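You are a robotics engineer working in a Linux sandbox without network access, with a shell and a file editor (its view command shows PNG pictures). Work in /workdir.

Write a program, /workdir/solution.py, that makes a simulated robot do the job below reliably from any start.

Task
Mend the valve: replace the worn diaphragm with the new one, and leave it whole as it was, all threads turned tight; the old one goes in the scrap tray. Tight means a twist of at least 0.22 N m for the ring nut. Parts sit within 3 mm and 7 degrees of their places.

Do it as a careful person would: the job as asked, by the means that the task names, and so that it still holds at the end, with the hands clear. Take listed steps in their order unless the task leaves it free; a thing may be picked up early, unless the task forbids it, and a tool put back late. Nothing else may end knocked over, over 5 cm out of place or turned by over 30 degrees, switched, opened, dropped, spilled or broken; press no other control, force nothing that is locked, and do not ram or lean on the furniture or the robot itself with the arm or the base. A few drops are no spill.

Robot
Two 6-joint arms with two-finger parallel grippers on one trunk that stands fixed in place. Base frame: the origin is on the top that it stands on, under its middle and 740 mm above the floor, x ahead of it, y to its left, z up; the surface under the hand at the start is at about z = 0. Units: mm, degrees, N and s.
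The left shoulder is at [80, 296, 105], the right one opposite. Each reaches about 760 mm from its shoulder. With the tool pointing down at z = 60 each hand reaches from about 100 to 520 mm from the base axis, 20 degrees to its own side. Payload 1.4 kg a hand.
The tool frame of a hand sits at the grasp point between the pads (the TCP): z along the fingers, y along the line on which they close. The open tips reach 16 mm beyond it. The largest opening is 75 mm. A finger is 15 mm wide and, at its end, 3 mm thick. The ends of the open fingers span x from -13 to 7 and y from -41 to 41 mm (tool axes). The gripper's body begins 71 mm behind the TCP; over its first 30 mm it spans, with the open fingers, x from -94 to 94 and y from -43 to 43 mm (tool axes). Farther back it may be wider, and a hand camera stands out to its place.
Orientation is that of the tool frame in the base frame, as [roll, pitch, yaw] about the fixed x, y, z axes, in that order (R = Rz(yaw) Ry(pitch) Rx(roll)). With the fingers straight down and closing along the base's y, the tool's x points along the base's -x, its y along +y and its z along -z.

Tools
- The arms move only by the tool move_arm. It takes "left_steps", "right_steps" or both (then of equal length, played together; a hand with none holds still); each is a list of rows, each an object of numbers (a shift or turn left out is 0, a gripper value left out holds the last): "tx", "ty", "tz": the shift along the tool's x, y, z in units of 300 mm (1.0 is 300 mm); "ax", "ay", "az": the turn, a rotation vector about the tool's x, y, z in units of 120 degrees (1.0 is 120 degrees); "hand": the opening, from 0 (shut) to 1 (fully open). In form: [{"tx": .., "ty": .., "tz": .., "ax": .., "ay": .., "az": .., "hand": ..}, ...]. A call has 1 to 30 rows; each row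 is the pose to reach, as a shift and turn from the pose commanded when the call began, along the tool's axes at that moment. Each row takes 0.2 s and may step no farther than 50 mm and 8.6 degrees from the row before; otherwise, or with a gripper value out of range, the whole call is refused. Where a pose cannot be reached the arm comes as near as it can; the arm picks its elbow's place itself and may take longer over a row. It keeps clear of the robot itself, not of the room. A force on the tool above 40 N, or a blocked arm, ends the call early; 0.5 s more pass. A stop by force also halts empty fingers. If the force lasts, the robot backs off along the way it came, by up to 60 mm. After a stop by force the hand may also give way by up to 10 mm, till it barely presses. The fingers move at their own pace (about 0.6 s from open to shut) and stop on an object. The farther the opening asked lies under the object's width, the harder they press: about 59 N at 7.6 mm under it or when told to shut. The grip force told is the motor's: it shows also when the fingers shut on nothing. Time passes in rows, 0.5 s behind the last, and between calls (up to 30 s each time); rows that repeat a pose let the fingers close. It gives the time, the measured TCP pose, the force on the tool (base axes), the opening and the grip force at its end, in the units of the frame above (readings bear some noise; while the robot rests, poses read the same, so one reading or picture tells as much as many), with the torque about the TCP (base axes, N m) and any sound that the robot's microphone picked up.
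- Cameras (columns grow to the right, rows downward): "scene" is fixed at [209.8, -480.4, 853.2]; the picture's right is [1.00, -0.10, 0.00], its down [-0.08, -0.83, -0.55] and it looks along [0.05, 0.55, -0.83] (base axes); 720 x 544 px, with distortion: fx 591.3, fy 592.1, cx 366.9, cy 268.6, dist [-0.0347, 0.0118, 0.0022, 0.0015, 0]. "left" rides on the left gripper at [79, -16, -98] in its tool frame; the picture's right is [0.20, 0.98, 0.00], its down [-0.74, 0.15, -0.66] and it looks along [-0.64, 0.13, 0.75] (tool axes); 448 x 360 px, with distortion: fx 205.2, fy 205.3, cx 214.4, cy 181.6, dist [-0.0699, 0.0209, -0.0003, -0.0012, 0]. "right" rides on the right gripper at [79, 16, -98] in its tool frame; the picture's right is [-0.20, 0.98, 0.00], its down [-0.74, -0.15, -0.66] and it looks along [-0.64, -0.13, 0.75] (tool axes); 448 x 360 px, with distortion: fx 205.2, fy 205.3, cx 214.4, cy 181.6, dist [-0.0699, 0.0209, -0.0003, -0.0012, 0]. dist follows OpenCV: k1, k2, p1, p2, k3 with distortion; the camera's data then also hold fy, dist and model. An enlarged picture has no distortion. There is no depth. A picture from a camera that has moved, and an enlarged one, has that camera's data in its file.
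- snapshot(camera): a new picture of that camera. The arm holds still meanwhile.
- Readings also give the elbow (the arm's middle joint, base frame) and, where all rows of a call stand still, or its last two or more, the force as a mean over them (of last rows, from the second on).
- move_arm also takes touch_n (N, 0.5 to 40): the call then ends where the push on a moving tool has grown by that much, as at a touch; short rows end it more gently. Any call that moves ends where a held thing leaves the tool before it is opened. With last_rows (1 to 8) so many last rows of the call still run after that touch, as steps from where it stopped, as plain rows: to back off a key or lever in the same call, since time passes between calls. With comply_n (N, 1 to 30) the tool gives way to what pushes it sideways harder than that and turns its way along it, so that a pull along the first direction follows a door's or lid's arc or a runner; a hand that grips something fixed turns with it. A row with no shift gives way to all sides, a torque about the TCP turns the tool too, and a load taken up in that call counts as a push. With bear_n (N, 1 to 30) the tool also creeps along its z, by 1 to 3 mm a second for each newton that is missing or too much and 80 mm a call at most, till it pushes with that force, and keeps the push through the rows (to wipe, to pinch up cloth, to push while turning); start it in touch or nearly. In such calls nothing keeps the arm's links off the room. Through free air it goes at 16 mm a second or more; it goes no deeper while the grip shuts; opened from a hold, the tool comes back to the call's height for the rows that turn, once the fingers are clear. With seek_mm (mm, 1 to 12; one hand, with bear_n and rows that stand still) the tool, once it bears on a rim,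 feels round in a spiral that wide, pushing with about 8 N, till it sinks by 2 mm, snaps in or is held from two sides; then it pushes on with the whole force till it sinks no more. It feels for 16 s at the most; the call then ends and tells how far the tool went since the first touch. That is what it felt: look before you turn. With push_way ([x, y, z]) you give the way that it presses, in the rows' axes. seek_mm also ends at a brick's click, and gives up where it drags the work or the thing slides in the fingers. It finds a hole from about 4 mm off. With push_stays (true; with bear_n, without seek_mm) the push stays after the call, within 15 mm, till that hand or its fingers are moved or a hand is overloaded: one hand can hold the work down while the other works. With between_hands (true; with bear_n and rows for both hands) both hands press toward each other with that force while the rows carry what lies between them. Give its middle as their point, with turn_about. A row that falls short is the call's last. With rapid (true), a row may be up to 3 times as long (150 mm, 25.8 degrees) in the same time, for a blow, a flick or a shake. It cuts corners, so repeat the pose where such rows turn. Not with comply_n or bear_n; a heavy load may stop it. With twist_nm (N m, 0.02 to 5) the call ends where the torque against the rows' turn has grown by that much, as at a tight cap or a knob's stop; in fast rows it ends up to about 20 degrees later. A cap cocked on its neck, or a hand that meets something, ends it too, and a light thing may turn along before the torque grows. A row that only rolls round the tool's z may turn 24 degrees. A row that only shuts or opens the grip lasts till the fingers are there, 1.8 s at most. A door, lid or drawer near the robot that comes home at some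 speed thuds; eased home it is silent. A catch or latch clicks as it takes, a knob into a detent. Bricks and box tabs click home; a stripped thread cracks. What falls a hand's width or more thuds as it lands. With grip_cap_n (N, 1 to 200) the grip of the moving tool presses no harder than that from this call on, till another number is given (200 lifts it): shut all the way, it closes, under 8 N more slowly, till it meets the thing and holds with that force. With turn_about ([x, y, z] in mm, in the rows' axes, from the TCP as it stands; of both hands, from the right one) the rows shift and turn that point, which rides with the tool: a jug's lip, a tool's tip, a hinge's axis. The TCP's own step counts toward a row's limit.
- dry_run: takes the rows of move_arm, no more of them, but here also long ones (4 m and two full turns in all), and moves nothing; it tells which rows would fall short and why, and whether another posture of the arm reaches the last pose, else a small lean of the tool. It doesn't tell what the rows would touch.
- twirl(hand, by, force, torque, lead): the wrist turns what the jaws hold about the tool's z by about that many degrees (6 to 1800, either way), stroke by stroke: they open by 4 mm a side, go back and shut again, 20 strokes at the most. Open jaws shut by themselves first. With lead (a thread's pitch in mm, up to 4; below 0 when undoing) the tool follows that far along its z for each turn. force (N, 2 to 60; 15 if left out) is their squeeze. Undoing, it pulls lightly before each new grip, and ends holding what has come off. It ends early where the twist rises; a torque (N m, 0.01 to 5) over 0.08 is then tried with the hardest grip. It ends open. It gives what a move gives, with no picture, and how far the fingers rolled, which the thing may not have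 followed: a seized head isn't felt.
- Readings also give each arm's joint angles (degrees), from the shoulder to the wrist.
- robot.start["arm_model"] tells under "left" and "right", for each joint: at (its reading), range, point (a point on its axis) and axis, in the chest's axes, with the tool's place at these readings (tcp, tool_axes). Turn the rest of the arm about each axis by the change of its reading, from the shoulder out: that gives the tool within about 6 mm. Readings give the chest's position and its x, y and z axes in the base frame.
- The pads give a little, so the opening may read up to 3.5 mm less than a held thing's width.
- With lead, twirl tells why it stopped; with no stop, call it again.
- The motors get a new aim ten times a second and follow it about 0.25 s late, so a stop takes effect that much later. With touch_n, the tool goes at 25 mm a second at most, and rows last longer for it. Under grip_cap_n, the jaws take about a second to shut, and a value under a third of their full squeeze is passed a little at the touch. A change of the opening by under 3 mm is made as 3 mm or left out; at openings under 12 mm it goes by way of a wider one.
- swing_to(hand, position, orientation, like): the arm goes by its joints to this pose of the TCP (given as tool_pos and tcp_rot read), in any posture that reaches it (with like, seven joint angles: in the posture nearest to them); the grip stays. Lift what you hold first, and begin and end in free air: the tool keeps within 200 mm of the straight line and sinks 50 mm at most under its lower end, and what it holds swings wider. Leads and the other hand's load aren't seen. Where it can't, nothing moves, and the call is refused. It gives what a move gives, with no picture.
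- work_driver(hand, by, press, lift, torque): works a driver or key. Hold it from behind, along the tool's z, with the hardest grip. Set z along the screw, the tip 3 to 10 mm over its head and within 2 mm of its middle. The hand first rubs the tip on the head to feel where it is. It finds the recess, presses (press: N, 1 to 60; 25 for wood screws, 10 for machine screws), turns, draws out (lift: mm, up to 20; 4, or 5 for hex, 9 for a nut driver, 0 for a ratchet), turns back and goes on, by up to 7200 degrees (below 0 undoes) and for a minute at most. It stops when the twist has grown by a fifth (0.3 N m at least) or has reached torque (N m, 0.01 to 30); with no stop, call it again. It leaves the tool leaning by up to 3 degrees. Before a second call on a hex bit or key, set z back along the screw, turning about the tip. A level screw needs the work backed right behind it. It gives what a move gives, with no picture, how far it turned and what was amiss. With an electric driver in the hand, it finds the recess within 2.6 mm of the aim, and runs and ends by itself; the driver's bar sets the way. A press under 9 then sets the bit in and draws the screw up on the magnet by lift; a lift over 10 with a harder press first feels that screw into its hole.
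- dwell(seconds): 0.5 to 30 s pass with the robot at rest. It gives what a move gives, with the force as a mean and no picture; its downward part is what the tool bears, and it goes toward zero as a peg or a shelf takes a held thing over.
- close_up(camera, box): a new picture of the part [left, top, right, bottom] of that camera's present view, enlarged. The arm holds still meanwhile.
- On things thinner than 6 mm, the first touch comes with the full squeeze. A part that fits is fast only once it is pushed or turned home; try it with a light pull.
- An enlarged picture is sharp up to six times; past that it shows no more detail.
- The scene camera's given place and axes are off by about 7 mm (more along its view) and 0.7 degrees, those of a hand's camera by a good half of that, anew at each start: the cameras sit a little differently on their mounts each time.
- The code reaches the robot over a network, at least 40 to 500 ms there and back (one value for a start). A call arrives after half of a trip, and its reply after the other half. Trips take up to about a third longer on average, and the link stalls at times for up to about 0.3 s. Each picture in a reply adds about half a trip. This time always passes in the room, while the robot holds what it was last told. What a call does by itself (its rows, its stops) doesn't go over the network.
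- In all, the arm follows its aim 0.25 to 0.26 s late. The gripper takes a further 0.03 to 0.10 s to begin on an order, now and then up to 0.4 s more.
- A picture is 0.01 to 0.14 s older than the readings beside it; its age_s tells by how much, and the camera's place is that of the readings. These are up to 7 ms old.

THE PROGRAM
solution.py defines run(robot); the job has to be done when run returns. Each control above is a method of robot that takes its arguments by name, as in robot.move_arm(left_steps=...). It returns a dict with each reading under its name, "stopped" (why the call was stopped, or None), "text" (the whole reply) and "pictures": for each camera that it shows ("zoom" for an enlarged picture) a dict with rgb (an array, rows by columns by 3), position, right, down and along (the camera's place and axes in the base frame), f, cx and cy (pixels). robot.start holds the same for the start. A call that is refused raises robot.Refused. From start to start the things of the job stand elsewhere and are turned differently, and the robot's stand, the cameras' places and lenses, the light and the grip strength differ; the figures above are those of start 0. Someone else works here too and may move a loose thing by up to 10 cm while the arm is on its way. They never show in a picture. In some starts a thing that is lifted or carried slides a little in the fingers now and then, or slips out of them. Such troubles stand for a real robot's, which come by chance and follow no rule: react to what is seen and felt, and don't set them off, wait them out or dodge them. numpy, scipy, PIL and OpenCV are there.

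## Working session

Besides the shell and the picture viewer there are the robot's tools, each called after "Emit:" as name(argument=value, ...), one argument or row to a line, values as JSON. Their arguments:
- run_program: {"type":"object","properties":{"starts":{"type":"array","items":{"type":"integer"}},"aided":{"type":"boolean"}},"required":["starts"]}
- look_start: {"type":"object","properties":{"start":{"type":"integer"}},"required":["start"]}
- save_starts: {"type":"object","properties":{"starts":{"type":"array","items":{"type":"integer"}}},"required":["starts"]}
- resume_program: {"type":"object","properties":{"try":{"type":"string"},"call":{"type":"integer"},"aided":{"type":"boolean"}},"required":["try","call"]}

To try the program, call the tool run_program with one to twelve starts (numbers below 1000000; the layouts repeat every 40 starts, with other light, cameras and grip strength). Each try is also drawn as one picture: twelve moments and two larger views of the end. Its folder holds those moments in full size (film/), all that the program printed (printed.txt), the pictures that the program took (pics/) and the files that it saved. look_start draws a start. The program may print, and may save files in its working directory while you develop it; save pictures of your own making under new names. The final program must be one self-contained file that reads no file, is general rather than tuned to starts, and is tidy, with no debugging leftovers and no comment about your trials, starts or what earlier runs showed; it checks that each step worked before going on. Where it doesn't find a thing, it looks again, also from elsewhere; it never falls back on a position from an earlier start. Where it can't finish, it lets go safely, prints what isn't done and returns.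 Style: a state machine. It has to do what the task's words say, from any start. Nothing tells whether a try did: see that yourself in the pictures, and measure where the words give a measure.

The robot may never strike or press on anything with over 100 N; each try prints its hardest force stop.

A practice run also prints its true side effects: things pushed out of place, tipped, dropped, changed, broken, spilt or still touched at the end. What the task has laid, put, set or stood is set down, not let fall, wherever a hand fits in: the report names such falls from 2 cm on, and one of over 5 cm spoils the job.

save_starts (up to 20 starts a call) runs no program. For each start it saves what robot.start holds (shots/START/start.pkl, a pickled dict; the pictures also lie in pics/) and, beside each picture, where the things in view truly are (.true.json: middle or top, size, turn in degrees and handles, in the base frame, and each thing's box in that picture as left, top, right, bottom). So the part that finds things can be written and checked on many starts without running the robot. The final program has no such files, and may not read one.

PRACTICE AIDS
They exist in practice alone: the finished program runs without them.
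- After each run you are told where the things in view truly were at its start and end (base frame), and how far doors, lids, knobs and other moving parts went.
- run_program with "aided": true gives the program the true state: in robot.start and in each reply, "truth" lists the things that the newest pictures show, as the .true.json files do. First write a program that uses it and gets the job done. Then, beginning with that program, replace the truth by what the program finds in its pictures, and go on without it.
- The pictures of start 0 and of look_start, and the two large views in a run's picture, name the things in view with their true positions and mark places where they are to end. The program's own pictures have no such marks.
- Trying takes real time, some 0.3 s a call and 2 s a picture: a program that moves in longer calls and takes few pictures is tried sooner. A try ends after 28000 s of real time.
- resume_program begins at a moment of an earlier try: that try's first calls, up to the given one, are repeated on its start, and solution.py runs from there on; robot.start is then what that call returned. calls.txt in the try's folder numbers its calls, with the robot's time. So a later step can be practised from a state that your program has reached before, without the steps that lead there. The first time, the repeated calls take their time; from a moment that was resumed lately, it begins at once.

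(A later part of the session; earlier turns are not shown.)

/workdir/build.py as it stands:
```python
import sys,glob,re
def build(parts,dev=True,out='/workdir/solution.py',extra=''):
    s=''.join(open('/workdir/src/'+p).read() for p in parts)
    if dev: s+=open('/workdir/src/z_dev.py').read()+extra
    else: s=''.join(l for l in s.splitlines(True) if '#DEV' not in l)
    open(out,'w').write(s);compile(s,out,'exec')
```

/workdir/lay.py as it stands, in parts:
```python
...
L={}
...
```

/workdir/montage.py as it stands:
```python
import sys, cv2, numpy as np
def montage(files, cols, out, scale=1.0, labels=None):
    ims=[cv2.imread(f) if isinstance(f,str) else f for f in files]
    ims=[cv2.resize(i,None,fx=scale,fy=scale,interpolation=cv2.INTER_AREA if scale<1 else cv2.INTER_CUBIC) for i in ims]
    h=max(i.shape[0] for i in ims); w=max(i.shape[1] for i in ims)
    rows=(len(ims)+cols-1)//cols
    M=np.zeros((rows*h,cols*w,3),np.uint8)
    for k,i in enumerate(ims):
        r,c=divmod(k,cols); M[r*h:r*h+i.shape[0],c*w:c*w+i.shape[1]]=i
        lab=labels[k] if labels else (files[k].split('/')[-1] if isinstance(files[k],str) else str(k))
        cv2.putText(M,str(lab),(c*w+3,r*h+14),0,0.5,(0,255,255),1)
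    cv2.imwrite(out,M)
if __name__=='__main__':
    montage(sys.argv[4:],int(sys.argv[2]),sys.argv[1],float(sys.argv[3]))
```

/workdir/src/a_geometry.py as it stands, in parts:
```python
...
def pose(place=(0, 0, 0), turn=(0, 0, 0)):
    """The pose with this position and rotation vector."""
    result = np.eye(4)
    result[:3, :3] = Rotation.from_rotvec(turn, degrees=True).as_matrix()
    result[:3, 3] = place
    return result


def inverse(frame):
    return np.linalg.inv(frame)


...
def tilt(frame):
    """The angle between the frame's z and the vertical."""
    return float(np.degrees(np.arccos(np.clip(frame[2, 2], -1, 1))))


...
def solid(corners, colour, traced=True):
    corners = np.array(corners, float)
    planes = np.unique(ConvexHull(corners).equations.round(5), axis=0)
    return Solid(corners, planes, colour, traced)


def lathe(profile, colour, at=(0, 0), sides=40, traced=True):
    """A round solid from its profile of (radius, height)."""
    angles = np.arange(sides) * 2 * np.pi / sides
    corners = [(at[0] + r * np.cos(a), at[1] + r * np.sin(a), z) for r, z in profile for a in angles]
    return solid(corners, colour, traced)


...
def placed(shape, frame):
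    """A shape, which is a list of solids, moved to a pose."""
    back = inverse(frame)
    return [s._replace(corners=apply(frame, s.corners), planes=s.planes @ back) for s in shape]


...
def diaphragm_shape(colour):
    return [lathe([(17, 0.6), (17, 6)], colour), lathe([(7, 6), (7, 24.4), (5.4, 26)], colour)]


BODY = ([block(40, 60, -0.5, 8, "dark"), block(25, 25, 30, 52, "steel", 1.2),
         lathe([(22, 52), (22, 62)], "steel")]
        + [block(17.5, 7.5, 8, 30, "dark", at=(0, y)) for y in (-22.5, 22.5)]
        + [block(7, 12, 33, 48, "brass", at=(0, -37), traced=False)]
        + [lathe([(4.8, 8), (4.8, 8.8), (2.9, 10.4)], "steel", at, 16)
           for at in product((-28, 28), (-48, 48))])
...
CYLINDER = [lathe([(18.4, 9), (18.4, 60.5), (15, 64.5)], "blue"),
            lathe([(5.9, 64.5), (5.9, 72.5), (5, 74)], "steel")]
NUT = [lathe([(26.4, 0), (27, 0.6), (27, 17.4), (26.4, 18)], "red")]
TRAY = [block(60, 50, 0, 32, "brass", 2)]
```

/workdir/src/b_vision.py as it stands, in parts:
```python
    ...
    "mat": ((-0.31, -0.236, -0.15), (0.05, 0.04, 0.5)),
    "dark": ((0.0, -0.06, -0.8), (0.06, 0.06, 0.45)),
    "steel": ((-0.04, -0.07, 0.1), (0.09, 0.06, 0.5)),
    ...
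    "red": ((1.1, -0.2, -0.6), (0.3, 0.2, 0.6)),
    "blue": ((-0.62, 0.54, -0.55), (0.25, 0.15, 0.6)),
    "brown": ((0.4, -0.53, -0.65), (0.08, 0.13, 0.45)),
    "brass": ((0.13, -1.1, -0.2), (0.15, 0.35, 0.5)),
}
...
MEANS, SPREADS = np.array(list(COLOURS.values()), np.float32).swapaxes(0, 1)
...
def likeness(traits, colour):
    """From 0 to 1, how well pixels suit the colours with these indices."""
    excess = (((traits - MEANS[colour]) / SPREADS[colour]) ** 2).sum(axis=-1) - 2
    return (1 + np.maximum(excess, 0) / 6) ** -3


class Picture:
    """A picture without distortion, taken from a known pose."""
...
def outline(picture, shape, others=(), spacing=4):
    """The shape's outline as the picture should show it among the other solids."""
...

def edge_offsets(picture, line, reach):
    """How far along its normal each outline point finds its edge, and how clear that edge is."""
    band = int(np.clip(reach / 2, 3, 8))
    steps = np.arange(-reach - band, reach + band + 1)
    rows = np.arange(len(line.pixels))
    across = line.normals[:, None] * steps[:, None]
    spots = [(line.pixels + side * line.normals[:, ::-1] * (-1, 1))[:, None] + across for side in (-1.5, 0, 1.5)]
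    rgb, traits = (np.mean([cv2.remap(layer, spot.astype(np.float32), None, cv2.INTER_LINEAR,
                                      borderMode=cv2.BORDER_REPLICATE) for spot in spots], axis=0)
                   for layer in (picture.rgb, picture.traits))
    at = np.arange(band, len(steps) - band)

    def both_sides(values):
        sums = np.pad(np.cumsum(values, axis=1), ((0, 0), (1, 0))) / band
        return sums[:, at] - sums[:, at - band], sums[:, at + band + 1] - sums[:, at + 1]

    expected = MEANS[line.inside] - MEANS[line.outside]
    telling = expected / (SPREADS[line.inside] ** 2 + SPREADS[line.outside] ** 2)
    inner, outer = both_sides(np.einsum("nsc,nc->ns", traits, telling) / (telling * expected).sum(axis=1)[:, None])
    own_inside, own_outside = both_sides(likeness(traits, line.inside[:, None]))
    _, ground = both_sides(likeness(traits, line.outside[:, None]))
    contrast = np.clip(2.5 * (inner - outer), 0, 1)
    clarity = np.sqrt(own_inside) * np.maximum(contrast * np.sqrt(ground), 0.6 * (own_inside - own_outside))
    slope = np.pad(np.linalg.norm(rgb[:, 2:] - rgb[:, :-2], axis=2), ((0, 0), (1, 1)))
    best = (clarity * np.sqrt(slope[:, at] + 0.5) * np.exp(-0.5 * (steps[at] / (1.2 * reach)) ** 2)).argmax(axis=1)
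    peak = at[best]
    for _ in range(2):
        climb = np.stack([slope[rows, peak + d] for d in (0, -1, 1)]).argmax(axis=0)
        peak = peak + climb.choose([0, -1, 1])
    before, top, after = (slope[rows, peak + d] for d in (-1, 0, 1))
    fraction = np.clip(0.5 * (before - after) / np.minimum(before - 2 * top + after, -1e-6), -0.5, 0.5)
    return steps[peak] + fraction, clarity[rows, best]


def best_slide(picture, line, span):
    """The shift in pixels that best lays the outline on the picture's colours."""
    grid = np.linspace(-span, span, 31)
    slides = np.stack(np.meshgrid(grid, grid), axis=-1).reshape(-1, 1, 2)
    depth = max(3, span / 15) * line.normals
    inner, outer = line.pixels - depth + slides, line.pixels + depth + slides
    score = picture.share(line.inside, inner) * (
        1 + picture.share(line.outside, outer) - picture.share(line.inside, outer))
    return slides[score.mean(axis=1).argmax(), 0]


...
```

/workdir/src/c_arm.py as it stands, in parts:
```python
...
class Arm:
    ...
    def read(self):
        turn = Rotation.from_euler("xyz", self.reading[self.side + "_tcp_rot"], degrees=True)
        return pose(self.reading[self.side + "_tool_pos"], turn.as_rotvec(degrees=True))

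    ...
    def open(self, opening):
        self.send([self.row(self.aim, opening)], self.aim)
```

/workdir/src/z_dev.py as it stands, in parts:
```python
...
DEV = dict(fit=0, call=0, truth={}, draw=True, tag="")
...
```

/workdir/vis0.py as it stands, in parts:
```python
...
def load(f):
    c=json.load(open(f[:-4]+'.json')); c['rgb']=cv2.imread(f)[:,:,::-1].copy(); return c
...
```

```bash
cd /workdir && python3 - <<'EOF'
from lay import L
import pickle,numpy as np
for s,d in L.items():
    st=pickle.load(open(f'shots/{s}/start.pkl','rb'));c=st['pictures']['scene']
    print(s,np.round(d['L']),np.round(d['R']),np.round(c['position']),np.round(c['along'],2),round(c['f']))
EOF
```

```text
0 [385. 222. 139.] [ 398. -295.  119.] [ 210. -480.  853.] [ 0.05  0.55 -0.83] 591
1 [396. 296. 113.] [ 397. -295.  119.] [ -95. -283.  846.] [ 0.45  0.39 -0.81] 711
2 [397. 295. 113.] [ 397. -295.  119.] [-276.  500.  559.] [ 0.66 -0.64 -0.39] 638
3 [397. 295. 110.] [ 305. -296.  124.] [-226.  646. 1095.] [ 0.35 -0.59 -0.73] 711
4 [398. 295. 113.] [ 399. -295.  118.] [-20. 914. 793.] [ 0.29 -0.78 -0.56] 711
5 [397. 294. 112.] [ 396. -295.  119.] [-319.  453.  680.] [ 0.65 -0.57 -0.5 ] 659
6 [394. 296. 122.] [ 305. -296.  124.] [-376. 1196. 1093.] [ 0.36 -0.76 -0.55] 711
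7 [398. 295. 113.] [ 397. -296.  119.] [-268. -377.  864.] [ 0.5   0.54 -0.68] 711
8 [394. 296. 121.] [ 307. -296.  124.] [-349. -341.  622.] [ 0.68  0.49 -0.55] 711
9 [397. 295. 113.] [ 397. -295.  119.] [-893.  732. 1066.] [ 0.68 -0.51 -0.53] 711
10 [397. 296. 116.] [ 397. -295.  122.] [  -3.  -50. 1081.] [ 0.3  -0.05 -0.95] 684
11 [387. 221. 125.] [ 397. -295.  119.] [-130. -360.  863.] [ 0.45  0.46 -0.77] 711
12 [397. 295. 113.] [ 397. -296.  119.] [-1234.  1533.   845.] [ 0.71 -0.64 -0.3 ] 711
13 [396. 296. 113.] [ 397. -296.  119.] [-395.  416.  632.] [ 0.71 -0.55 -0.44] 612
14 [398. 295. 107.] [ 396. -296.  125.] [-192. -507.  780.] [ 0.43  0.63 -0.64] 711
15 [398. 296. 119.] [ 307. -296.  124.] [-481.  662. 1507.] [ 0.46 -0.43 -0.78] 711
16 [397. 296. 112.] [ 397. -296.  120.] [ -62.  328. 1355.] [ 0.3  -0.17 -0.94] 711
17 [398. 295. 118.] [ 305. -296.  124.] [-44. 837. 973.] [ 0.25 -0.74 -0.62] 711
18 [398. 296. 125.] [ 306. -296.  124.] [-444.  683.  908.] [ 0.54 -0.63 -0.56] 711
19 [396. 295. 113.] [ 397. -295.  119.] [-18. 554. 734.] [ 0.32 -0.69 -0.65] 708
20 [397. 295. 105.] [ 399. -296.  119.] [-163. -414.  717.] [ 0.51  0.6  -0.62] 711
21 [396. 296. 118.] [ 305. -296.  124.] [  1. 514. 836.] [ 0.22 -0.61 -0.76] 711
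22 [394. 295. 120.] [ 395. -296.  124.] [-204. -434.  781.] [ 0.51  0.52 -0.69] 711
23 [397. 295. 113.] [ 397. -296.  119.] [ -66. -259. 1378.] [ 0.23  0.07 -0.97] 711
24 [397. 296. 113.] [ 396. -296.  120.] [ 156. 1308.  421.] [ 0.09 -0.97 -0.23] 711
25 [396. 295. 108.] [ 398. -295.  125.] [-81. 424. 768.] [ 0.42 -0.55 -0.72] 639
26 [398. 295. 112.] [ 397. -295.  119.] [ 16. 429. 910.] [ 0.22 -0.65 -0.73] 711
27 [396. 295. 112.] [ 397. -296.  119.] [-516.  511.  908.] [ 0.66 -0.5  -0.57] 711
28 [396. 295. 118.] [ 395. -296.  125.] [  3. 431. 894.] [ 0.26 -0.63 -0.73] 711
29 [396. 296. 112.] [ 397. -295.  119.] [ 278. 1317.  376.] [ 0.01 -0.98 -0.19] 711
30 [396. 296. 112.] [ 397. -295.  119.] [-58. 836. 331.] [ 0.44 -0.88 -0.19] 683
31 [397. 296. 113.] [ 398. -295.  122.] [ -79.  175. 1362.] [ 0.28 -0.07 -0.96] 711
32 [398. 296. 103.] [ 396. -296.  125.] [ 119. -288. 1034.] [ 0.21  0.08 -0.97] 620
33 [396. 295. 110.] [ 398. -295.  119.] [-102. -344.  818.] [ 0.48  0.45 -0.75] 711
34 [397. 295. 113.] [ 397. -295.  119.] [ 94. 777. 439.] [ 0.29 -0.88 -0.38] 690
35 [398. 295. 112.] [ 396. -295.  119.] [-310. -639.  675.] [ 0.55  0.59 -0.59] 711
36 [394. 295. 145.] [ 397. -296.  119.] [-250. -478.  759.] [ 0.6   0.52 -0.61] 711
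37 [398. 295. 115.] [ 398. -296.  119.] [-196. -309.  788.] [ 0.55  0.42 -0.72] 711
38 [397. 295. 113.] [ 398. -295.  119.] [ 228. -751.  688.] [ 0.05  0.71 -0.7 ] 630
39 [397. 295. 111.] [ 398. -296.  119.] [-703. 1411. 1603.] [ 0.47 -0.6  -0.65] 711
```

```bash
cd /workdir && python3 montage.py view/m.png 4 0.75 $(for i in 004 006 007 009 013 014 016 017 019 022 023 024; do ls runs/015_start30/fit${i}_*.jpg; done); grep -E "fit|seen|hold" runs/015_start30/printed.txt | cut -c1-200
```

```text
     fit 1 calibrate  n 179 inl 0.83 x [-2.03  1.14  1.24 -0.16  0.   -0.  ] sd [0.24 0.07 0.54 0.22 0.28 0.22]
     fit 2 sight  n 396 inl 0.79 x [-1.95  0.41 -1.94 -0.6   1.68  0.82] sd [0.23 0.11 0.33 0.16 0.31 0.15]
     fit 3 calibrate  n 135 inl 0.87 x [ 0.24 -0.02 -0.51 -0.06  0.02  0.01] sd [0.17 0.12 0.38 0.23 0.29 0.26]
     fit 4 look  n 167 inl 0.75 x [ 0.27 -1.26  1.13 -0.22 -0.15 -0.  ] sd [0.37 0.08 0.59 0.49 0.44 0.01]
     seen [182.71 224.61   1.13] tilt 0.3
     fit 5 look  n 229 inl 0.79 x [-0.28 -1.13  0.69  0.05 -0.27 -0.  ] sd [0.28 0.06 0.31 0.35 0.34 0.01]
     seen [181.59 224.76   1.82] tilt 0.5
     fit 6 look  n 229 inl 0.67 x [ 0.68 -0.17 -0.5   0.04  0.04 -0.  ] sd [0.3  0.08 0.31 0.39 0.37 0.01]
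     seen [181.47 224.07   1.33] tilt 0.4
     fit 7 look  n 148 inl 0.76 x [-0.41 -0.45 -0.22 -0.1   0.17 -0.  ] sd [0.5  0.11 0.52 0.42 0.45 0.01]
     seen [176.05 227.57  23.78] tilt 1.2
hold [ 2.28 -0.03 19.83]
     fit 8 sight  n 423 inl 0.75 x [ 1.15  0.33 -0.89 -0.11  0.41  0.06] sd [0.19 0.1  0.26 0.14 0.23 0.14]
     fit 9 look  n 169 inl 0.75 x [-0.03  0.01  0.04 -0.02  0.02 -0.  ] sd [0.46 0.1  0.47 0.39 0.39 0.01]
     seen [308.43 196.47 104.33] tilt 0.6
hold [ 2.3  -0.02 19.79]
     fit 10 sight  n 392 inl 0.76 x [-0.6  -1.49 -0.25 -0.04 -0.03 -0.2 ] sd [0.19 0.1  0.26 0.14 0.23 0.14]
     fit 11 sight  n 360 inl 0.79 x [-0.13  0.66  0.23  0.02  0.02  0.01] sd [0.19 0.1  0.25 0.14 0.24 0.14]
     fit 12 sight  n 383 inl 0.77 x [ 0.61  0.71  0.01 -0.1   0.06  0.2 ] sd [0.19 0.1  0.26 0.14 0.24 0.14]
     fit 13 look  n 231 inl 0.73 x [-1.26 -1.31  1.57  0.26 -0.52 -0.  ] sd [0.28 0.06 0.34 0.36 0.31 0.01]
     seen [308.48 199.26  77.57] tilt 0.6
     fit 14 look  n 233 inl 0.55 x [ 1.08 -2.31  0.93  0.3  -0.53 -0.  ] sd [0.58 0.16 0.7  0.36 0.58 0.01]
     seen [265.74 330.14   0.93] tilt 0.6
     fit 15 look  n 264 inl 0.52 x [-1.84 -1.24 -0.14 -0.09 -0.15 -0.  ] sd [0.46 0.14 0.36 0.34 0.62 0.01]
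     seen [264.23 328.58   0.77] tilt 0.7
     fit 16 look  n 257 inl 0.54 x [-0.6  -0.23 -0.11  0.23 -0.09  0.  ] sd [0.39 0.14 0.26 0.29 0.62 0.01]
     seen [263.71 328.43   0.65] tilt 0.9
     fit 17 look  n 206 inl 0.49 x [-0.29  0.77  0.03  0.83  0.16 -0.  ] sd [0.76 0.24 0.52 0.37 1.11 0.01]
     seen [258.85 325.94  26.9 ] tilt 1.3
hold [ 5.75  0.78 36.87]
     fit 18 sight  n 508 inl 0.71 x [ 0.08 -1.23  0.5   0.23 -0.65 -0.3 ] sd [0.2  0.12 0.33 0.13 0.19 0.11]
     fit 19 look  n 219 inl 0.42 x [-0.07 -0.02  0.33  0.11  0.36  0.  ] sd [0.82 0.28 0.88 0.48 1.35 0.01]
     seen [313.29 203.19 147.91] tilt 1.1
hold [ 5.94  0.82 36.48]
     fit 20 sight  n 481 inl 0.70 x [-0.71 -0.02 -0.24 -0.01  0.1   0.05] sd [0.2  0.14 0.33 0.15 0.19 0.12]
     fit 21 sight  n 299 inl 0.87 x [ 0.53  0.   -0.21 -0.19  0.1  -0.03] sd [0.28 0.21 0.32 0.22 0.3  0.16]
     fit 22 sight  n 302 inl 0.81 x [ 0.74  0.82  0.04 -0.16  0.43  0.17] sd [0.29 0.24 0.33 0.25 0.32 0.16]
     fit 23 look  n 231 inl 0.11 x [ 0.33 -0.87  0.46  0.07  0.02 -0.  ] sd [1.63 0.48 0.86 1.15 2.88 0.01]
     seen [309.99 199.14  70.46] tilt 0.1
     fit 24 look  n 168 inl 0.62 x [-1.92 -0.63  1.01 -0.28  0.26  0.  ] sd [0.34 0.1  0.48 0.94 0.99 0.01]
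     seen [307.93 200.1   70.01] tilt 0.4
```

View /workdir/view/m.png

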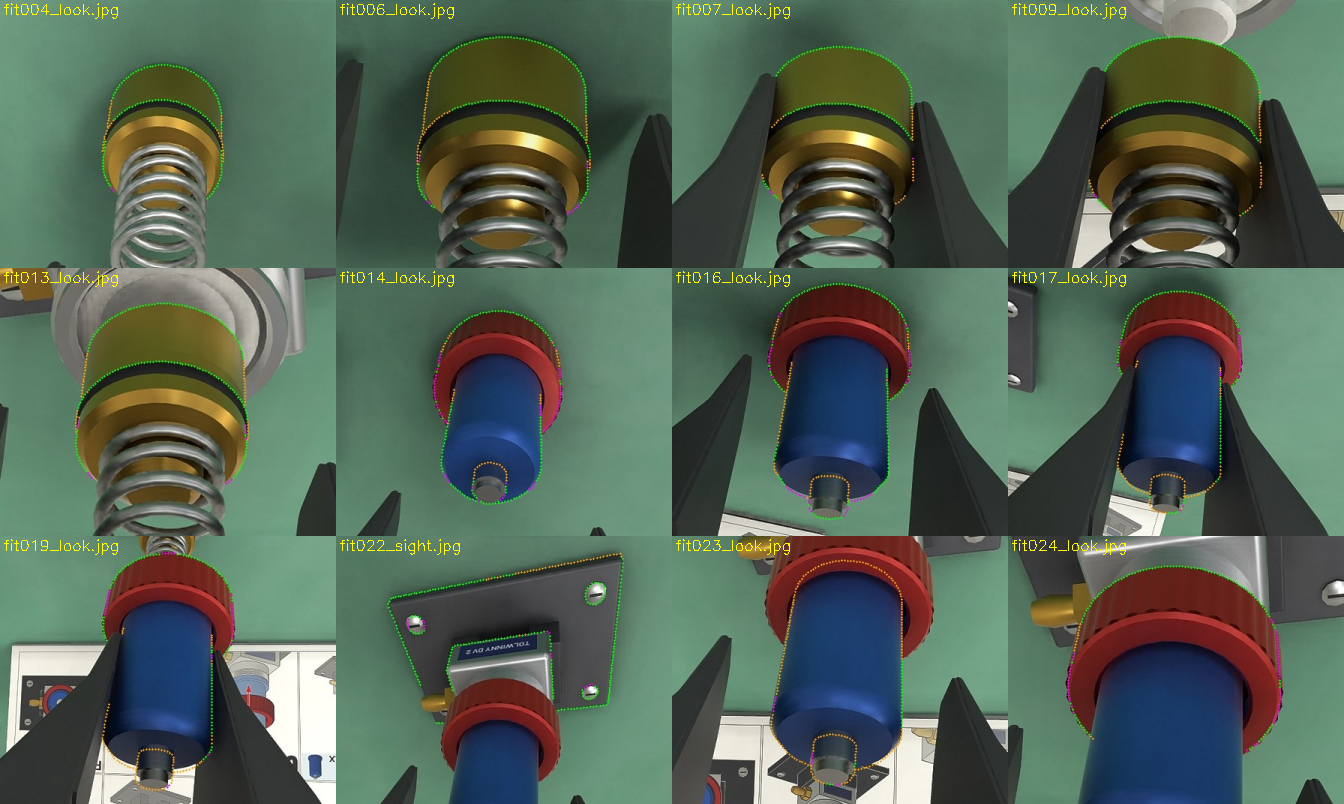

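```bash
cd /workdir && cat > off.py <<'EOF'
"""offline helpers"""
import pickle,glob,importlib,sys,io,contextlib,numpy as np,cv2
from build import build
from montage import montage
def lib(parts=('a_geometry.py','b_vision.py','c_arm.py')):
    build(list(parts),out='/workdir/lib1.py')
    import lib1; importlib.reload(lib1); lib1.DEV['draw']=False
    return lib1
def loadfit(M,f):
    d=pickle.load(open(f,'rb'));rgb=cv2.imdecode(np.frombuffer(d['png'],np.uint8),1);K=d['K']
    p=M.Picture(dict(rgb=rgb,f=K[0,0],fy=K[1,1],cx=K[0,2],cy=K[1,2]),d['place'],d['grey'])
    un=lambda S:[M.solid(c,k,t) for c,k,t in S]
    return p,un(d['shape']),d['guess'],d['spread'],un(d['others']),d['span']
def quiet(f,*a,**k):
    with contextlib.redirect_stdout(io.StringIO()): return f(*a,**k)
def overlay(M,p,shape,T,others=(),reach=3):
    line=M.outline(p,M.placed(shape,T),others);im=p.raw[:,:,::-1].copy()
    if len(line.pixels):
        off,cl=M.edge_offsets(p,line,reach)
        for u,o,c in zip(line.pixels,off,cl): cv2.circle(im,tuple(np.round(u).astype(int)),1,(0,255,0) if c>.25 and abs(o)<1.5 else (255,0,255) if c>.25 else (0,160,255),-1)
    return im
EOF
python3 - <<'EOF'
from off import *
M=lib()
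for n in (6,16,23,24):
    p,shape,g,sp,ot,span=loadfit(M,'runs/015_start30/fit%03d.pkl'%n)
    T,sc=quiet(M.locate,p,shape,g,sp,ot,span)
    line=M.outline(p,M.placed(shape,T),ot);off,cl=M.edge_offsets(p,line,3)
    print(n,p.grey)
    for i in np.where(cl<.25)[0][::6]:
        u=line.pixels[i];nn=line.normals[i]
        f=lambda d:(tuple(np.round(u+d*nn).astype(int)[::-1]))
        print('  ',u.round(),list(M.COLOURS)[line.inside[i]],p.raw[f(-3)],p.traits[f(-3)],'|',list(M.COLOURS)[line.outside[i]],p.raw[f(3)],p.traits[f(3)],'cl %.2f'%cl[i])
EOF
```

```text
6 [117.81 122.   126.58]
   [111. 211.] brass [43 55 30] [-0.16 -0.6  -0.8 ] | dark [36 50 40] [-0.31 -0.27 -0.99] cl 0.22
   [116. 166.] brass [45 56 31] [-0.17 -0.55 -0.75] | mat [37 55 44] [-0.33 -0.24 -0.78] cl 0.19
   [119. 142.] brass [47 59 34] [-0.18 -0.55 -0.73] | mat [33 48 39] [-0.31 -0.23 -0.87] cl 0.16
   [122. 120.] brass [53 64 38] [-0.16 -0.55 -0.65] | mat [34 49 39] [-0.3  -0.25 -0.91] cl 0.13
   [126.  97.] brass [56 67 36] [-0.14 -0.62 -0.62] | mat [33 48 39] [-0.3  -0.25 -0.87] cl 0.24
   [334. 174.] brass [60 66 38] [-0.04 -0.54 -0.57] | mat [30 42 33] [-0.29 -0.27 -0.99] cl 0.20
   [338. 223.] dark [58 62 47] [-0.06 -0.36 -0.73] | mat [44 63 51] [-0.3  -0.24 -0.61] cl 0.05
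   [108. 202.] dark [ 5 10  5] [-0.4  -0.5  -2.03] | mat [42 62 50] [-0.33 -0.25 -0.66] cl 0.01
   [116. 179.] dark [10 13 11] [-0.16 -0.19 -2.01] | mat [40 58 47] [-0.31 -0.25 -0.73] cl 0.08
   [131. 161.] dark [15 17 16] [-0.1  -0.15 -1.74] | brass [51 57 23] [-0.07 -0.87 -0.8 ] cl 0.15
   [151. 148.] dark [17 19 18] [-0.09 -0.12 -1.63] | brass [62 67 20] [-0.04 -1.13 -0.68] cl 0.23
16 [117.81 122.   126.58]
   [235. 311.] blue [116 147 136] [-0.22 -0.11  0.09] | mat [104 145 119] [-0.28 -0.22  0.2 ] cl 0.24
   [136. 260.] blue [37 43 49] [-0.12  0.08 -0.81] | mat [ 93 130 108] [-0.28 -0.21  0.1 ] cl 0.07
   [144. 210.] blue [29 46 50] [-0.44  0.03 -0.87] | mat [ 74 105  87] [-0.3  -0.22 -0.12] cl 0.21
   [149. 185.] blue [28 46 52] [-0.46  0.08 -0.86] | mat [ 72 102  83] [-0.31 -0.23 -0.16] cl 0.22
   [153. 162.] blue [29 47 53] [-0.41  0.08 -0.84] | red [99 36 33] [ 1.   -0.14 -0.57] cl 0.23
   [157. 140.] blue [36 40 48] [-0.04  0.15 -0.87] | red [17  0  1] [ 1.77  0.15 -2.29] cl 0.07
   [235. 291.] steel [28 39 57] [-0.27  0.33 -0.84] | blue [42 49 70] [-0.11  0.3  -0.61] cl 0.01
   [184. 300.] steel [31 42 51] [-0.25  0.14 -0.85] | blue [50 60 77] [-0.15  0.18 -0.44] cl 0.07
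   [191. 279.] steel [24 36 51] [-0.34  0.3  -0.98] | blue [20 31 51] [-0.37  0.44 -1.06] cl 0.01
   [215. 277.] steel [56 66 75] [-0.12  0.09 -0.42] | blue [51 60 74] [-0.12  0.17 -0.47] cl 0.06
   [235. 288.] steel [29 40 59] [-0.27  0.33 -0.83] | blue [41 48 69] [-0.12  0.31 -0.63] cl 0.01
   [140.  71.] red [61 44 34] [ 0.4  -0.28 -0.79] | mat [37 43 33] [-0.08 -0.28 -0.89] cl 0.20
   [315. 104.] red [89 57 46] [ 0.49 -0.24 -0.45] | mat [87 94 80] [-0.02 -0.21 -0.21] cl 0.19
23 [117.81 122.   126.58]
   [306.  91.] blue [47 27 50] [ 0.57  0.55 -0.86] | steel [7 0 1] [ 1.17  0.56 -2.37] cl 0.00
   [306. 111.] blue [59 51 85] [ 0.17  0.46 -0.42] | mat [20 16 23] [ 0.22  0.42 -1.71] cl 0.02
   [306. 132.] blue [ 60  71 101] [-0.12  0.31 -0.27] | mat [42 11 17] [ 1.49  0.44 -1.52] cl 0.11
   [306. 155.] blue [ 55  85 113] [-0.39  0.23 -0.18] | mat [115  42  39] [ 0.99 -0.1  -0.42] cl 0.17
   [305. 271.] blue [84 85 95] [ 0.02  0.06 -0.08] | mat [239 236 224] [ 0.05 -0.09  0.82] cl 0.01
   [290. 289.] blue [35 45 71] [-0.12  0.31 -0.49] | mat [243 240 228] [ 0.05 -0.09  0.84] cl 0.15
   [271. 304.] blue [48 53 68] [-0.03  0.1  -0.11] | mat [47 46 44] [ 0.04 -0.08 -0.4 ] cl 0.09
   [248. 311.] blue [54 59 72] [-0.05  0.16 -0.47] | mat [62 62 63] [ 0.03 -0.03 -0.46] cl 0.07
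   [170. 300.] blue [49 60 85] [-0.14  0.29 -0.44] | mat [62 62 62] [ 0.03 -0.04 -0.47] cl 0.12
   [151. 285.] blue [42 55 86] [-0.2   0.39 -0.51] | mat [232 228 216] [ 0.05 -0.09  0.8 ] cl 0.15
   [133. 259.] blue [65 73 79] [-0.07  0.04 -0.31] | mat [219 218 206] [ 0.04 -0.09  0.74] cl 0.01
   [139. 210.] blue [36 62 72] [-0.46  0.11 -0.56] | mat [ 99 140 119] [-0.33 -0.2   0.08] cl 0.14
   [144. 184.] blue [40 67 83] [-0.46  0.16 -0.46] | mat [100 140 120] [-0.32 -0.19  0.1 ] cl 0.16
   [148. 160.] blue [43 72 87] [-0.46  0.15 -0.39] | mat [100 141 119] [-0.31 -0.2   0.12] cl 0.17
   [152. 137.] blue [44 73 91] [-0.46  0.18 -0.37] | mat [81 32 30] [ 0.69 -0.08 -0.51] cl 0.11
   [156. 115.] blue [48 66 87] [-0.27  0.23 -0.39] | mat [87 35 35] [ 0.84 -0.04 -0.64] cl 0.13
   [160.  95.] blue [53 50 75] [ 0.09  0.34 -0.51] | mat [27  2 11] [ 1.32  0.65 -1.56] cl 0.04
   [164.  74.] blue [53 27 38] [ 0.72  0.31 -0.98] | mat [100  28  26] [ 1.21 -0.07 -0.62] cl 0.00
   [176.  53.] blue [102  28  27] [ 1.27 -0.07 -0.62] | steel [107  29  28] [ 1.27 -0.09 -0.57] cl 0.00
   [195.  40.] blue [107  30  30] [ 1.26 -0.03 -0.56] | steel [109  29  30] [ 1.29 -0.01 -0.54] cl 0.00
   [218.  33.] blue [108  29  32] [ 1.29  0.03 -0.55] | steel [112  31  32] [ 1.26 -0.   -0.51] cl 0.00
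   [242.  33.] blue [111  29  31] [ 1.34  0.02 -0.54] | steel [114  29  30] [ 1.34 -0.   -0.51] cl 0.00
   [265.  39.] blue [115  28  30] [ 1.39  0.02 -0.51] | steel [120  29  31] [ 1.39  0.01 -0.48] cl 0.00
   [286.  51.] blue [116  29  30] [ 1.35 -0.02 -0.51] | steel [121  32  32] [ 1.33 -0.04 -0.47] cl 0.00
   [301.  69.] blue [63 15 31] [ 1.13  0.43 -0.78] | steel [119  31  32] [ 1.32 -0.03 -0.48] cl 0.00
   [245. 283.] steel [37 45 64] [-0.15  0.31 -0.71] | blue [41 51 80] [-0.19  0.4  -0.56] cl 0.01
   [243. 315.] steel [75 74 71] [ 0.04 -0.08 -0.19] | mat [64 64 64] [ 0.03 -0.05 -0.47] cl 0.03
   [226. 330.] steel [118 113 104] [ 0.08 -0.11  0.11] | mat [117 118 113] [ 0.03 -0.07  0.17] cl 0.13
   [187. 317.] steel [148 146 134] [ 0.05 -0.14  0.14] | mat [56 57 57] [ 0.02 -0.03 -0.55] cl 0.15
   [189. 278.] steel [33 40 54] [-0.14  0.25 -0.85] | blue [32 41 60] [-0.16  0.29 -0.69] cl 0.03
   [206. 265.] steel [38 50 63] [-0.22  0.19 -0.67] | blue [34 45 61] [-0.22  0.26 -0.75] cl 0.02
   [230. 267.] steel [54 66 76] [-0.16  0.1  -0.43] | blue [49 59 73] [-0.14  0.17 -0.52] cl 0.02
24 [117.81 122.   126.58]
   [113. 269.] red [42 70 84] [-0.46  0.14 -0.41] | mat [52 83 88] [-0.41  0.01 -0.28] cl 0.00
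   [ 92. 136.] red [95 55 43] [ 0.55 -0.28 -0.42] | brass [106  96  83] [ 0.16 -0.19 -0.21] cl 0.11
```

```bash
cd /workdir && cp -r src src_v0 && python3 - <<'EOF'
s=open('src/b_vision.py').read()
old=s[s.index('def edge_offsets'):s.index('def best_slide')]
new='''def edge_offsets(picture, line, reach):
    """How far along its normal each outline point finds its edge, and how clear that edge is."""
    band = int(np.clip(reach / 2, 3, 8))
    steps = np.arange(-reach - 3 * band, reach + band + 1)
    rows = np.arange(len(line.pixels))
    across = line.normals[:, None] * steps[:, None]
    spots = [(line.pixels + side * line.normals[:, ::-1] * (-1, 1))[:, None] + across for side in (-1.5, 0, 1.5)]
    rgb, traits = (np.mean([cv2.remap(layer, spot.astype(np.float32), None, cv2.INTER_LINEAR,
                                      borderMode=cv2.BORDER_REPLICATE) for spot in spots], axis=0)
                   for layer in (picture.rgb, picture.traits))
    at = np.arange(3 * band, len(steps) - band)

    def bands(values):
        """Means just outside of each step, just inside of it, and deeper inside, where no gloss pales it."""
        sums = np.pad(np.cumsum(values, axis=1), ((0, 0), (1, 0))) / band
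        return [sums[:, first + band] - sums[:, first] for first in (at + 1, at - band, at - 3 * band)]

    expected = MEANS[line.inside] - MEANS[line.outside]
    telling = expected / (SPREADS[line.inside] ** 2 + SPREADS[line.outside] ** 2)
    outer, inner, _ = bands(np.einsum("nsc,nc->ns", traits, telling) / (telling * expected).sum(axis=1)[:, None])
    own_outside, own_inside, own_deep = bands(likeness(traits, line.inside[:, None]))
    ground_outside, ground_inside, _ = bands(likeness(traits, line.outside[:, None]))
    clarity = np.sqrt(np.maximum(own_inside, 0.7 * own_deep)) * np.maximum.reduce([
        np.clip(2.5 * (inner - outer), 0, 1) * np.sqrt(ground_outside),
        0.6 * (own_inside - own_outside), 0.8 * (ground_outside - ground_inside)])
    slope = np.pad(np.linalg.norm(rgb[:, 2:] - rgb[:, :-2], axis=2), ((0, 0), (1, 1)))
    best = (clarity * np.sqrt(slope[:, at] + 0.5) * np.exp(-0.5 * (steps[at] / (1.2 * reach)) ** 2)).argmax(axis=1)
    peak = at[best]
    for _ in range(2):
        climb = np.stack([slope[rows, peak + d] for d in (0, -1, 1)]).argmax(axis=0)
        peak = peak + climb.choose([0, -1, 1])
    before, top, after = (slope[rows, peak + d] for d in (-1, 0, 1))
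    fraction = np.clip(0.5 * (before - after) / np.minimum(before - 2 * top + after, -1e-6), -0.5, 0.5)
    return steps[peak] + fraction, clarity[rows, best]


'''
s=s.replace(old,new)
s=s.replace('"blue": ((-0.62, 0.54, -0.55), (0.25, 0.15, 0.6))','"blue": ((-0.55, 0.48, -0.55), (0.28, 0.17, 0.6))')
s=s.replace('"brass": ((0.13, -1.1, -0.2), (0.15, 0.35, 0.5))','"brass": ((0.1, -1.1, -0.3), (0.16, 0.32, 0.55))')
s=s.replace('"dark": ((0.0, -0.06, -0.8), (0.06, 0.06, 0.45))','"dark": ((-0.02, -0.07, -0.95), (0.07, 0.06, 0.55))')
open('src/b_vision.py','w').write(s)
s=open('src/a_geometry.py').read()
s=s.replace('''lathe([(5.9, 64.5), (5.9, 72.5), (5, 74)], "steel")]''','''lathe([(5.9, 64.5), (5.9, 72.5), (5, 74)], "steel", traced=False)]''')
s=s.replace('NUT = [lathe([(26.4, 0), (27, 0.6), (27, 17.4), (26.4, 18)], "red")]','NUT = [lathe([(26.4, 0), (27.5, 1.5), (27.5, 15), (26.9, 17.4), (26.3, 18)], "red")]')
open('src/a_geometry.py','w').write(s)
EOF
cat > t1.py <<'EOF'
from off import *
M=lib();np.set_printoptions(suppress=True,precision=2,linewidth=200)
ims=[]
PI=M.PISTON+M.placed(M.SPRING,M.pose((0,0,22)));CN=M.CYLINDER+M.placed(M.NUT,M.pose((0,0,-7)))
for n,shape in ((4,PI),(6,PI),(7,PI),(9,PI),(13,PI),(14,M.CYLINDER+M.NUT),(15,M.CYLINDER+M.NUT),(16,M.CYLINDER+M.NUT),(17,CN),(19,CN),(22,None),(24,M.NUT)):
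    p,sh,g,sp,ot,span=loadfit(M,'runs/015_start30/fit%03d.pkl'%n);shape=shape or sh
    T,sc=quiet(M.locate,p,shape,g,sp,ot,span);print(n,T[:3,3],round(M.tilt(T),1),round(sc,2))
    ims.append(overlay(M,p,shape,T,ot))
montage(ims,4,'view/m.png',1)
EOF
python3 t1.py
```

```text
4 [182.7  224.64   1.18] 0.3 0.84
6 [181.44 224.13   1.37] 0.4 0.8
7 [176.03 227.64  23.88] 1.2 0.81
9 [308.38 196.48 104.37] 0.6 0.78
13 [308.49 199.26  77.56] 0.6 0.87
14 [265.93 330.18   0.93] 0.8 0.75
15 [264.35 328.71   0.75] 1.2 0.79
16 [263.88 328.4    0.5 ] 1.2 0.8
17 [258.84 326.    26.83] 1.3 0.71
19 [313.57 203.17 147.63] 0.7 0.69
22 [310.42 200.63   0.12] 0.2 0.95
24 [308.14 200.27  70.41] 1.2 0.81
```

View /workdir/view/m.png

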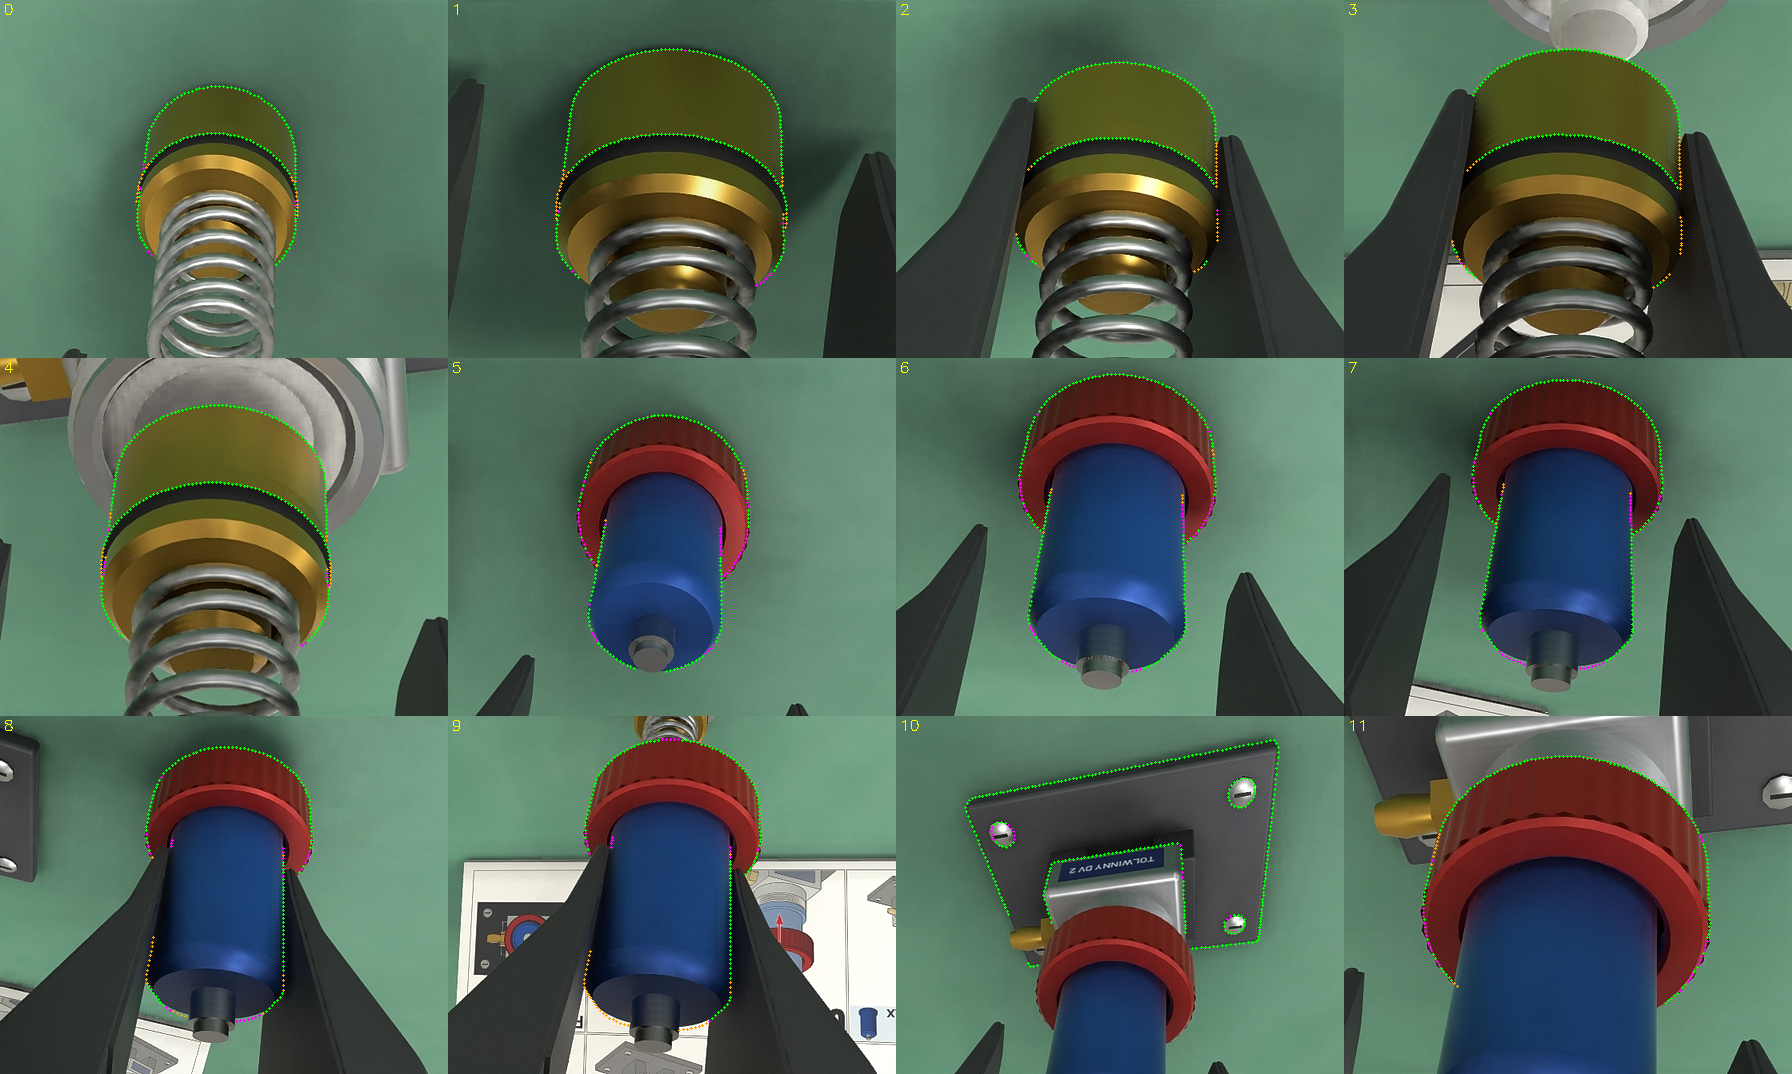

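```bash
cd /workdir && cat > t2.py <<'EOF'
from off import *
M=lib();np.set_printoptions(suppress=True,precision=2,linewidth=200)
PI=M.PISTON+M.placed(M.SPRING,M.pose((0,0,22)));W=M.diaphragm_shape('white')
V=M.pose((310,200,0));ims=[]
def fit(p,shape,g,sp,ot): 
    for _ in range(2): g,sc=quiet(M.locate,p,shape,g,sp,ot,0)
    return g,sc
for n in (2,8,10,11,12):
    p,sh,g,sp,ot,span=loadfit(M,'runs/015_start30/fit%03d.pkl'%n)
    T0,sc=quiet(M.locate,p,sh,g,sp,ot,span)
    dia=M.placed(W,T0@M.pose((0,0,62)))
    T,sc=fit(p,M.BODY+M.COLLAR,T0,(3,3,3,2,2,2),ot+dia);print(n,'valve',round(sc,2))
    ot0=ot
    for name,s,z,o in (('plate',M.BODY[:1],0,M.placed(M.BODY[1:]+M.COLLAR,T)+dia),('screws',M.BODY[6:],0,M.placed(M.BODY[:6]+M.COLLAR,T)+dia),('block',M.BODY[1:2],0,M.placed(M.BODY[:1]+M.BODY[2:]+M.COLLAR,T)+dia),('collar',M.COLLAR,0,M.placed(M.BODY,T)+dia),('dia',W,62,M.placed(M.BODY+M.COLLAR,T))):
        X,s2=fit(p,s,T@M.pose((0,0,z)),(3,3,3,.01,.01,.01),ot+o);print('    ',name,(M.inverse(T)@X)[:3,3],round(s2,2))
    if n==12:
        X,s2=fit(p,PI,T@M.pose((0,0,76)),(3,3,3,.5,.5,.01),ot[:7]+dia+M.placed(M.BODY+M.COLLAR,T));print('     piston',(M.inverse(T)@X)[:3,3],round(s2,2))
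    im=overlay(M,p,M.BODY+M.COLLAR+M.placed(W,M.pose((0,0,62))),T,ot)
    if n in(2,12): ims.append(cv2.resize(im,None,fx=2,fy=2,interpolation=cv2.INTER_CUBIC))
montage(ims,2,'view/m.png',1)
EOF
python3 t2.py
```

```text
2 valve 0.91
     plate [ 0.02 -0.    0.01] 1.0
     screws [-0.85  0.    2.03] 1.0
     block [ 0.28 -0.   -0.84] 0.85
     collar [-1.06 -0.01  1.06] 0.94
     dia [-0.5  -0.74 62.11] 0.55
8 valve 0.92
     plate [ 0.02 -0.01 -0.02] 1.0
     screws [-0.96 -0.01  2.04] 1.0
     block [ 0.32  0.02 -0.77] 0.84
     collar [-1.32  0.05  1.29] 0.94
     dia [-0.53 -0.73 62.29] 0.56
10 valve 0.91
     plate [ 0.02 -0.01 -0.03] 0.99
     screws [-0.99 -0.01  2.03] 1.0
     block [ 0.21 -0.01 -0.47] 0.84
     collar [-1.13 -0.02  1.09] 0.97
     dia [-0.5  -1.09 62.  ] 0.47
11 valve 0.91
     plate [-0.    0.    0.04] 1.0
     screws [-1.07  0.02  2.01] 1.0
     block [ 0.16 -0.04 -0.37] 0.92
     collar [-1.31 -0.06  1.13] 1.0
     dia [ 0.  0. 62.] 0.0
12 valve 0.89
     plate [-0.   -0.    0.07] 1.0
     screws [-1.07  0.01  2.27] 1.0
     block [ 0.09 -0.02 -0.35] 0.85
     collar [-1.33 -0.06  1.32] 0.88
     dia [ 0.  0. 62.] 0.0
     piston [-1.09 -0.91 76.84] 0.74
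```

View /workdir/view/m.png

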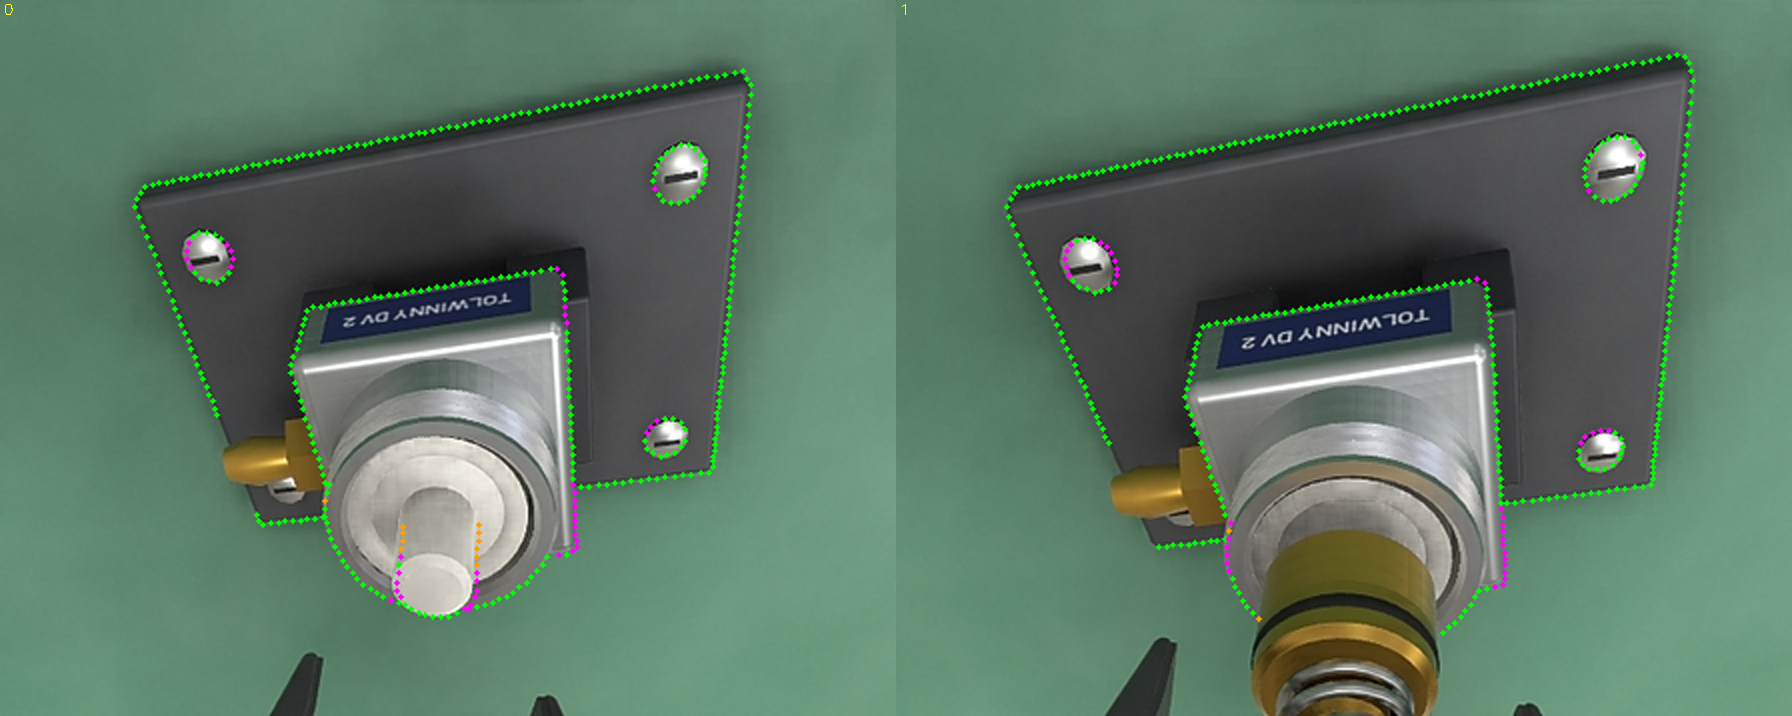

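```bash
cd /workdir && ls runs/005_start1/pics runs/005_start8/pics | head -60; cat runs/005_start1/pics/*zoom.json | head -c 900; echo; grep -n "def load" -A8 vis0.py
```

```text
runs/005_start1/pics:
000_left.json
000_left.png
000_right.json
000_right.png
000_scene.json
000_scene.png
001_zoom.json
001_zoom.png
002_zoom.json
002_zoom.png
003_zoom.json
003_zoom.png

runs/005_start8/pics:
000_left.json
000_left.png
000_right.json
000_right.png
000_scene.json
000_scene.png
001_zoom.json
001_zoom.png
002_zoom.json
002_zoom.png
003_zoom.json
003_zoom.png
{"position": [-95.4, -283.1, 846.2], "right": [0.6579, -0.7531, 0.0], "down": [-0.6063, -0.5297, -0.5932], "along": [0.4467, 0.3903, -0.8051], "f": 2444.9, "cx": 418.3, "cy": 229.1, "age_s": 0.104}{"position": [-95.4, -283.1, 846.2], "right": [0.6579, -0.7531, 0.0], "down": [-0.6063, -0.5297, -0.5932], "along": [0.4467, 0.3903, -0.8051], "f": 4859.0, "cx": 28.0, "cy": -691.9, "age_s": 0.082}{"position": [-95.4, -283.1, 846.2], "right": [0.6579, -0.7531, 0.0], "down": [-0.6063, -0.5297, -0.5932], "along": [0.4467, 0.3903, -0.8051], "f": 2347.2, "cx": -150.2, "cy": -251.9, "age_s": 0.093}
12:def load(f):
13-    c=json.load(open(f[:-4]+'.json')); c['rgb']=cv2.imread(f)[:,:,::-1].copy(); return c
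14-class Pic:
15-    def __init__(s,c):
16-        s.K=np.array([[c['f'],0,c['cx']],[0,c.get('fy',c['f']),c['cy']],[0,0,1.]])
17-        s.rgb=c['rgb'] if 'dist' not in c else cv2.undistort(c['rgb'],s.K,np.array(c['dist'],float))
18-        s.T=pose(c['position'],Rot.from_matrix(np.array([c['right'],c['down'],c['along']]).T).as_matrix())
19-        s.f=c['f']; s.im=cv2.GaussianBlur(s.rgb.astype(np.float32),(0,0),0.8)
20-    def proj(s,P,T=None):
```

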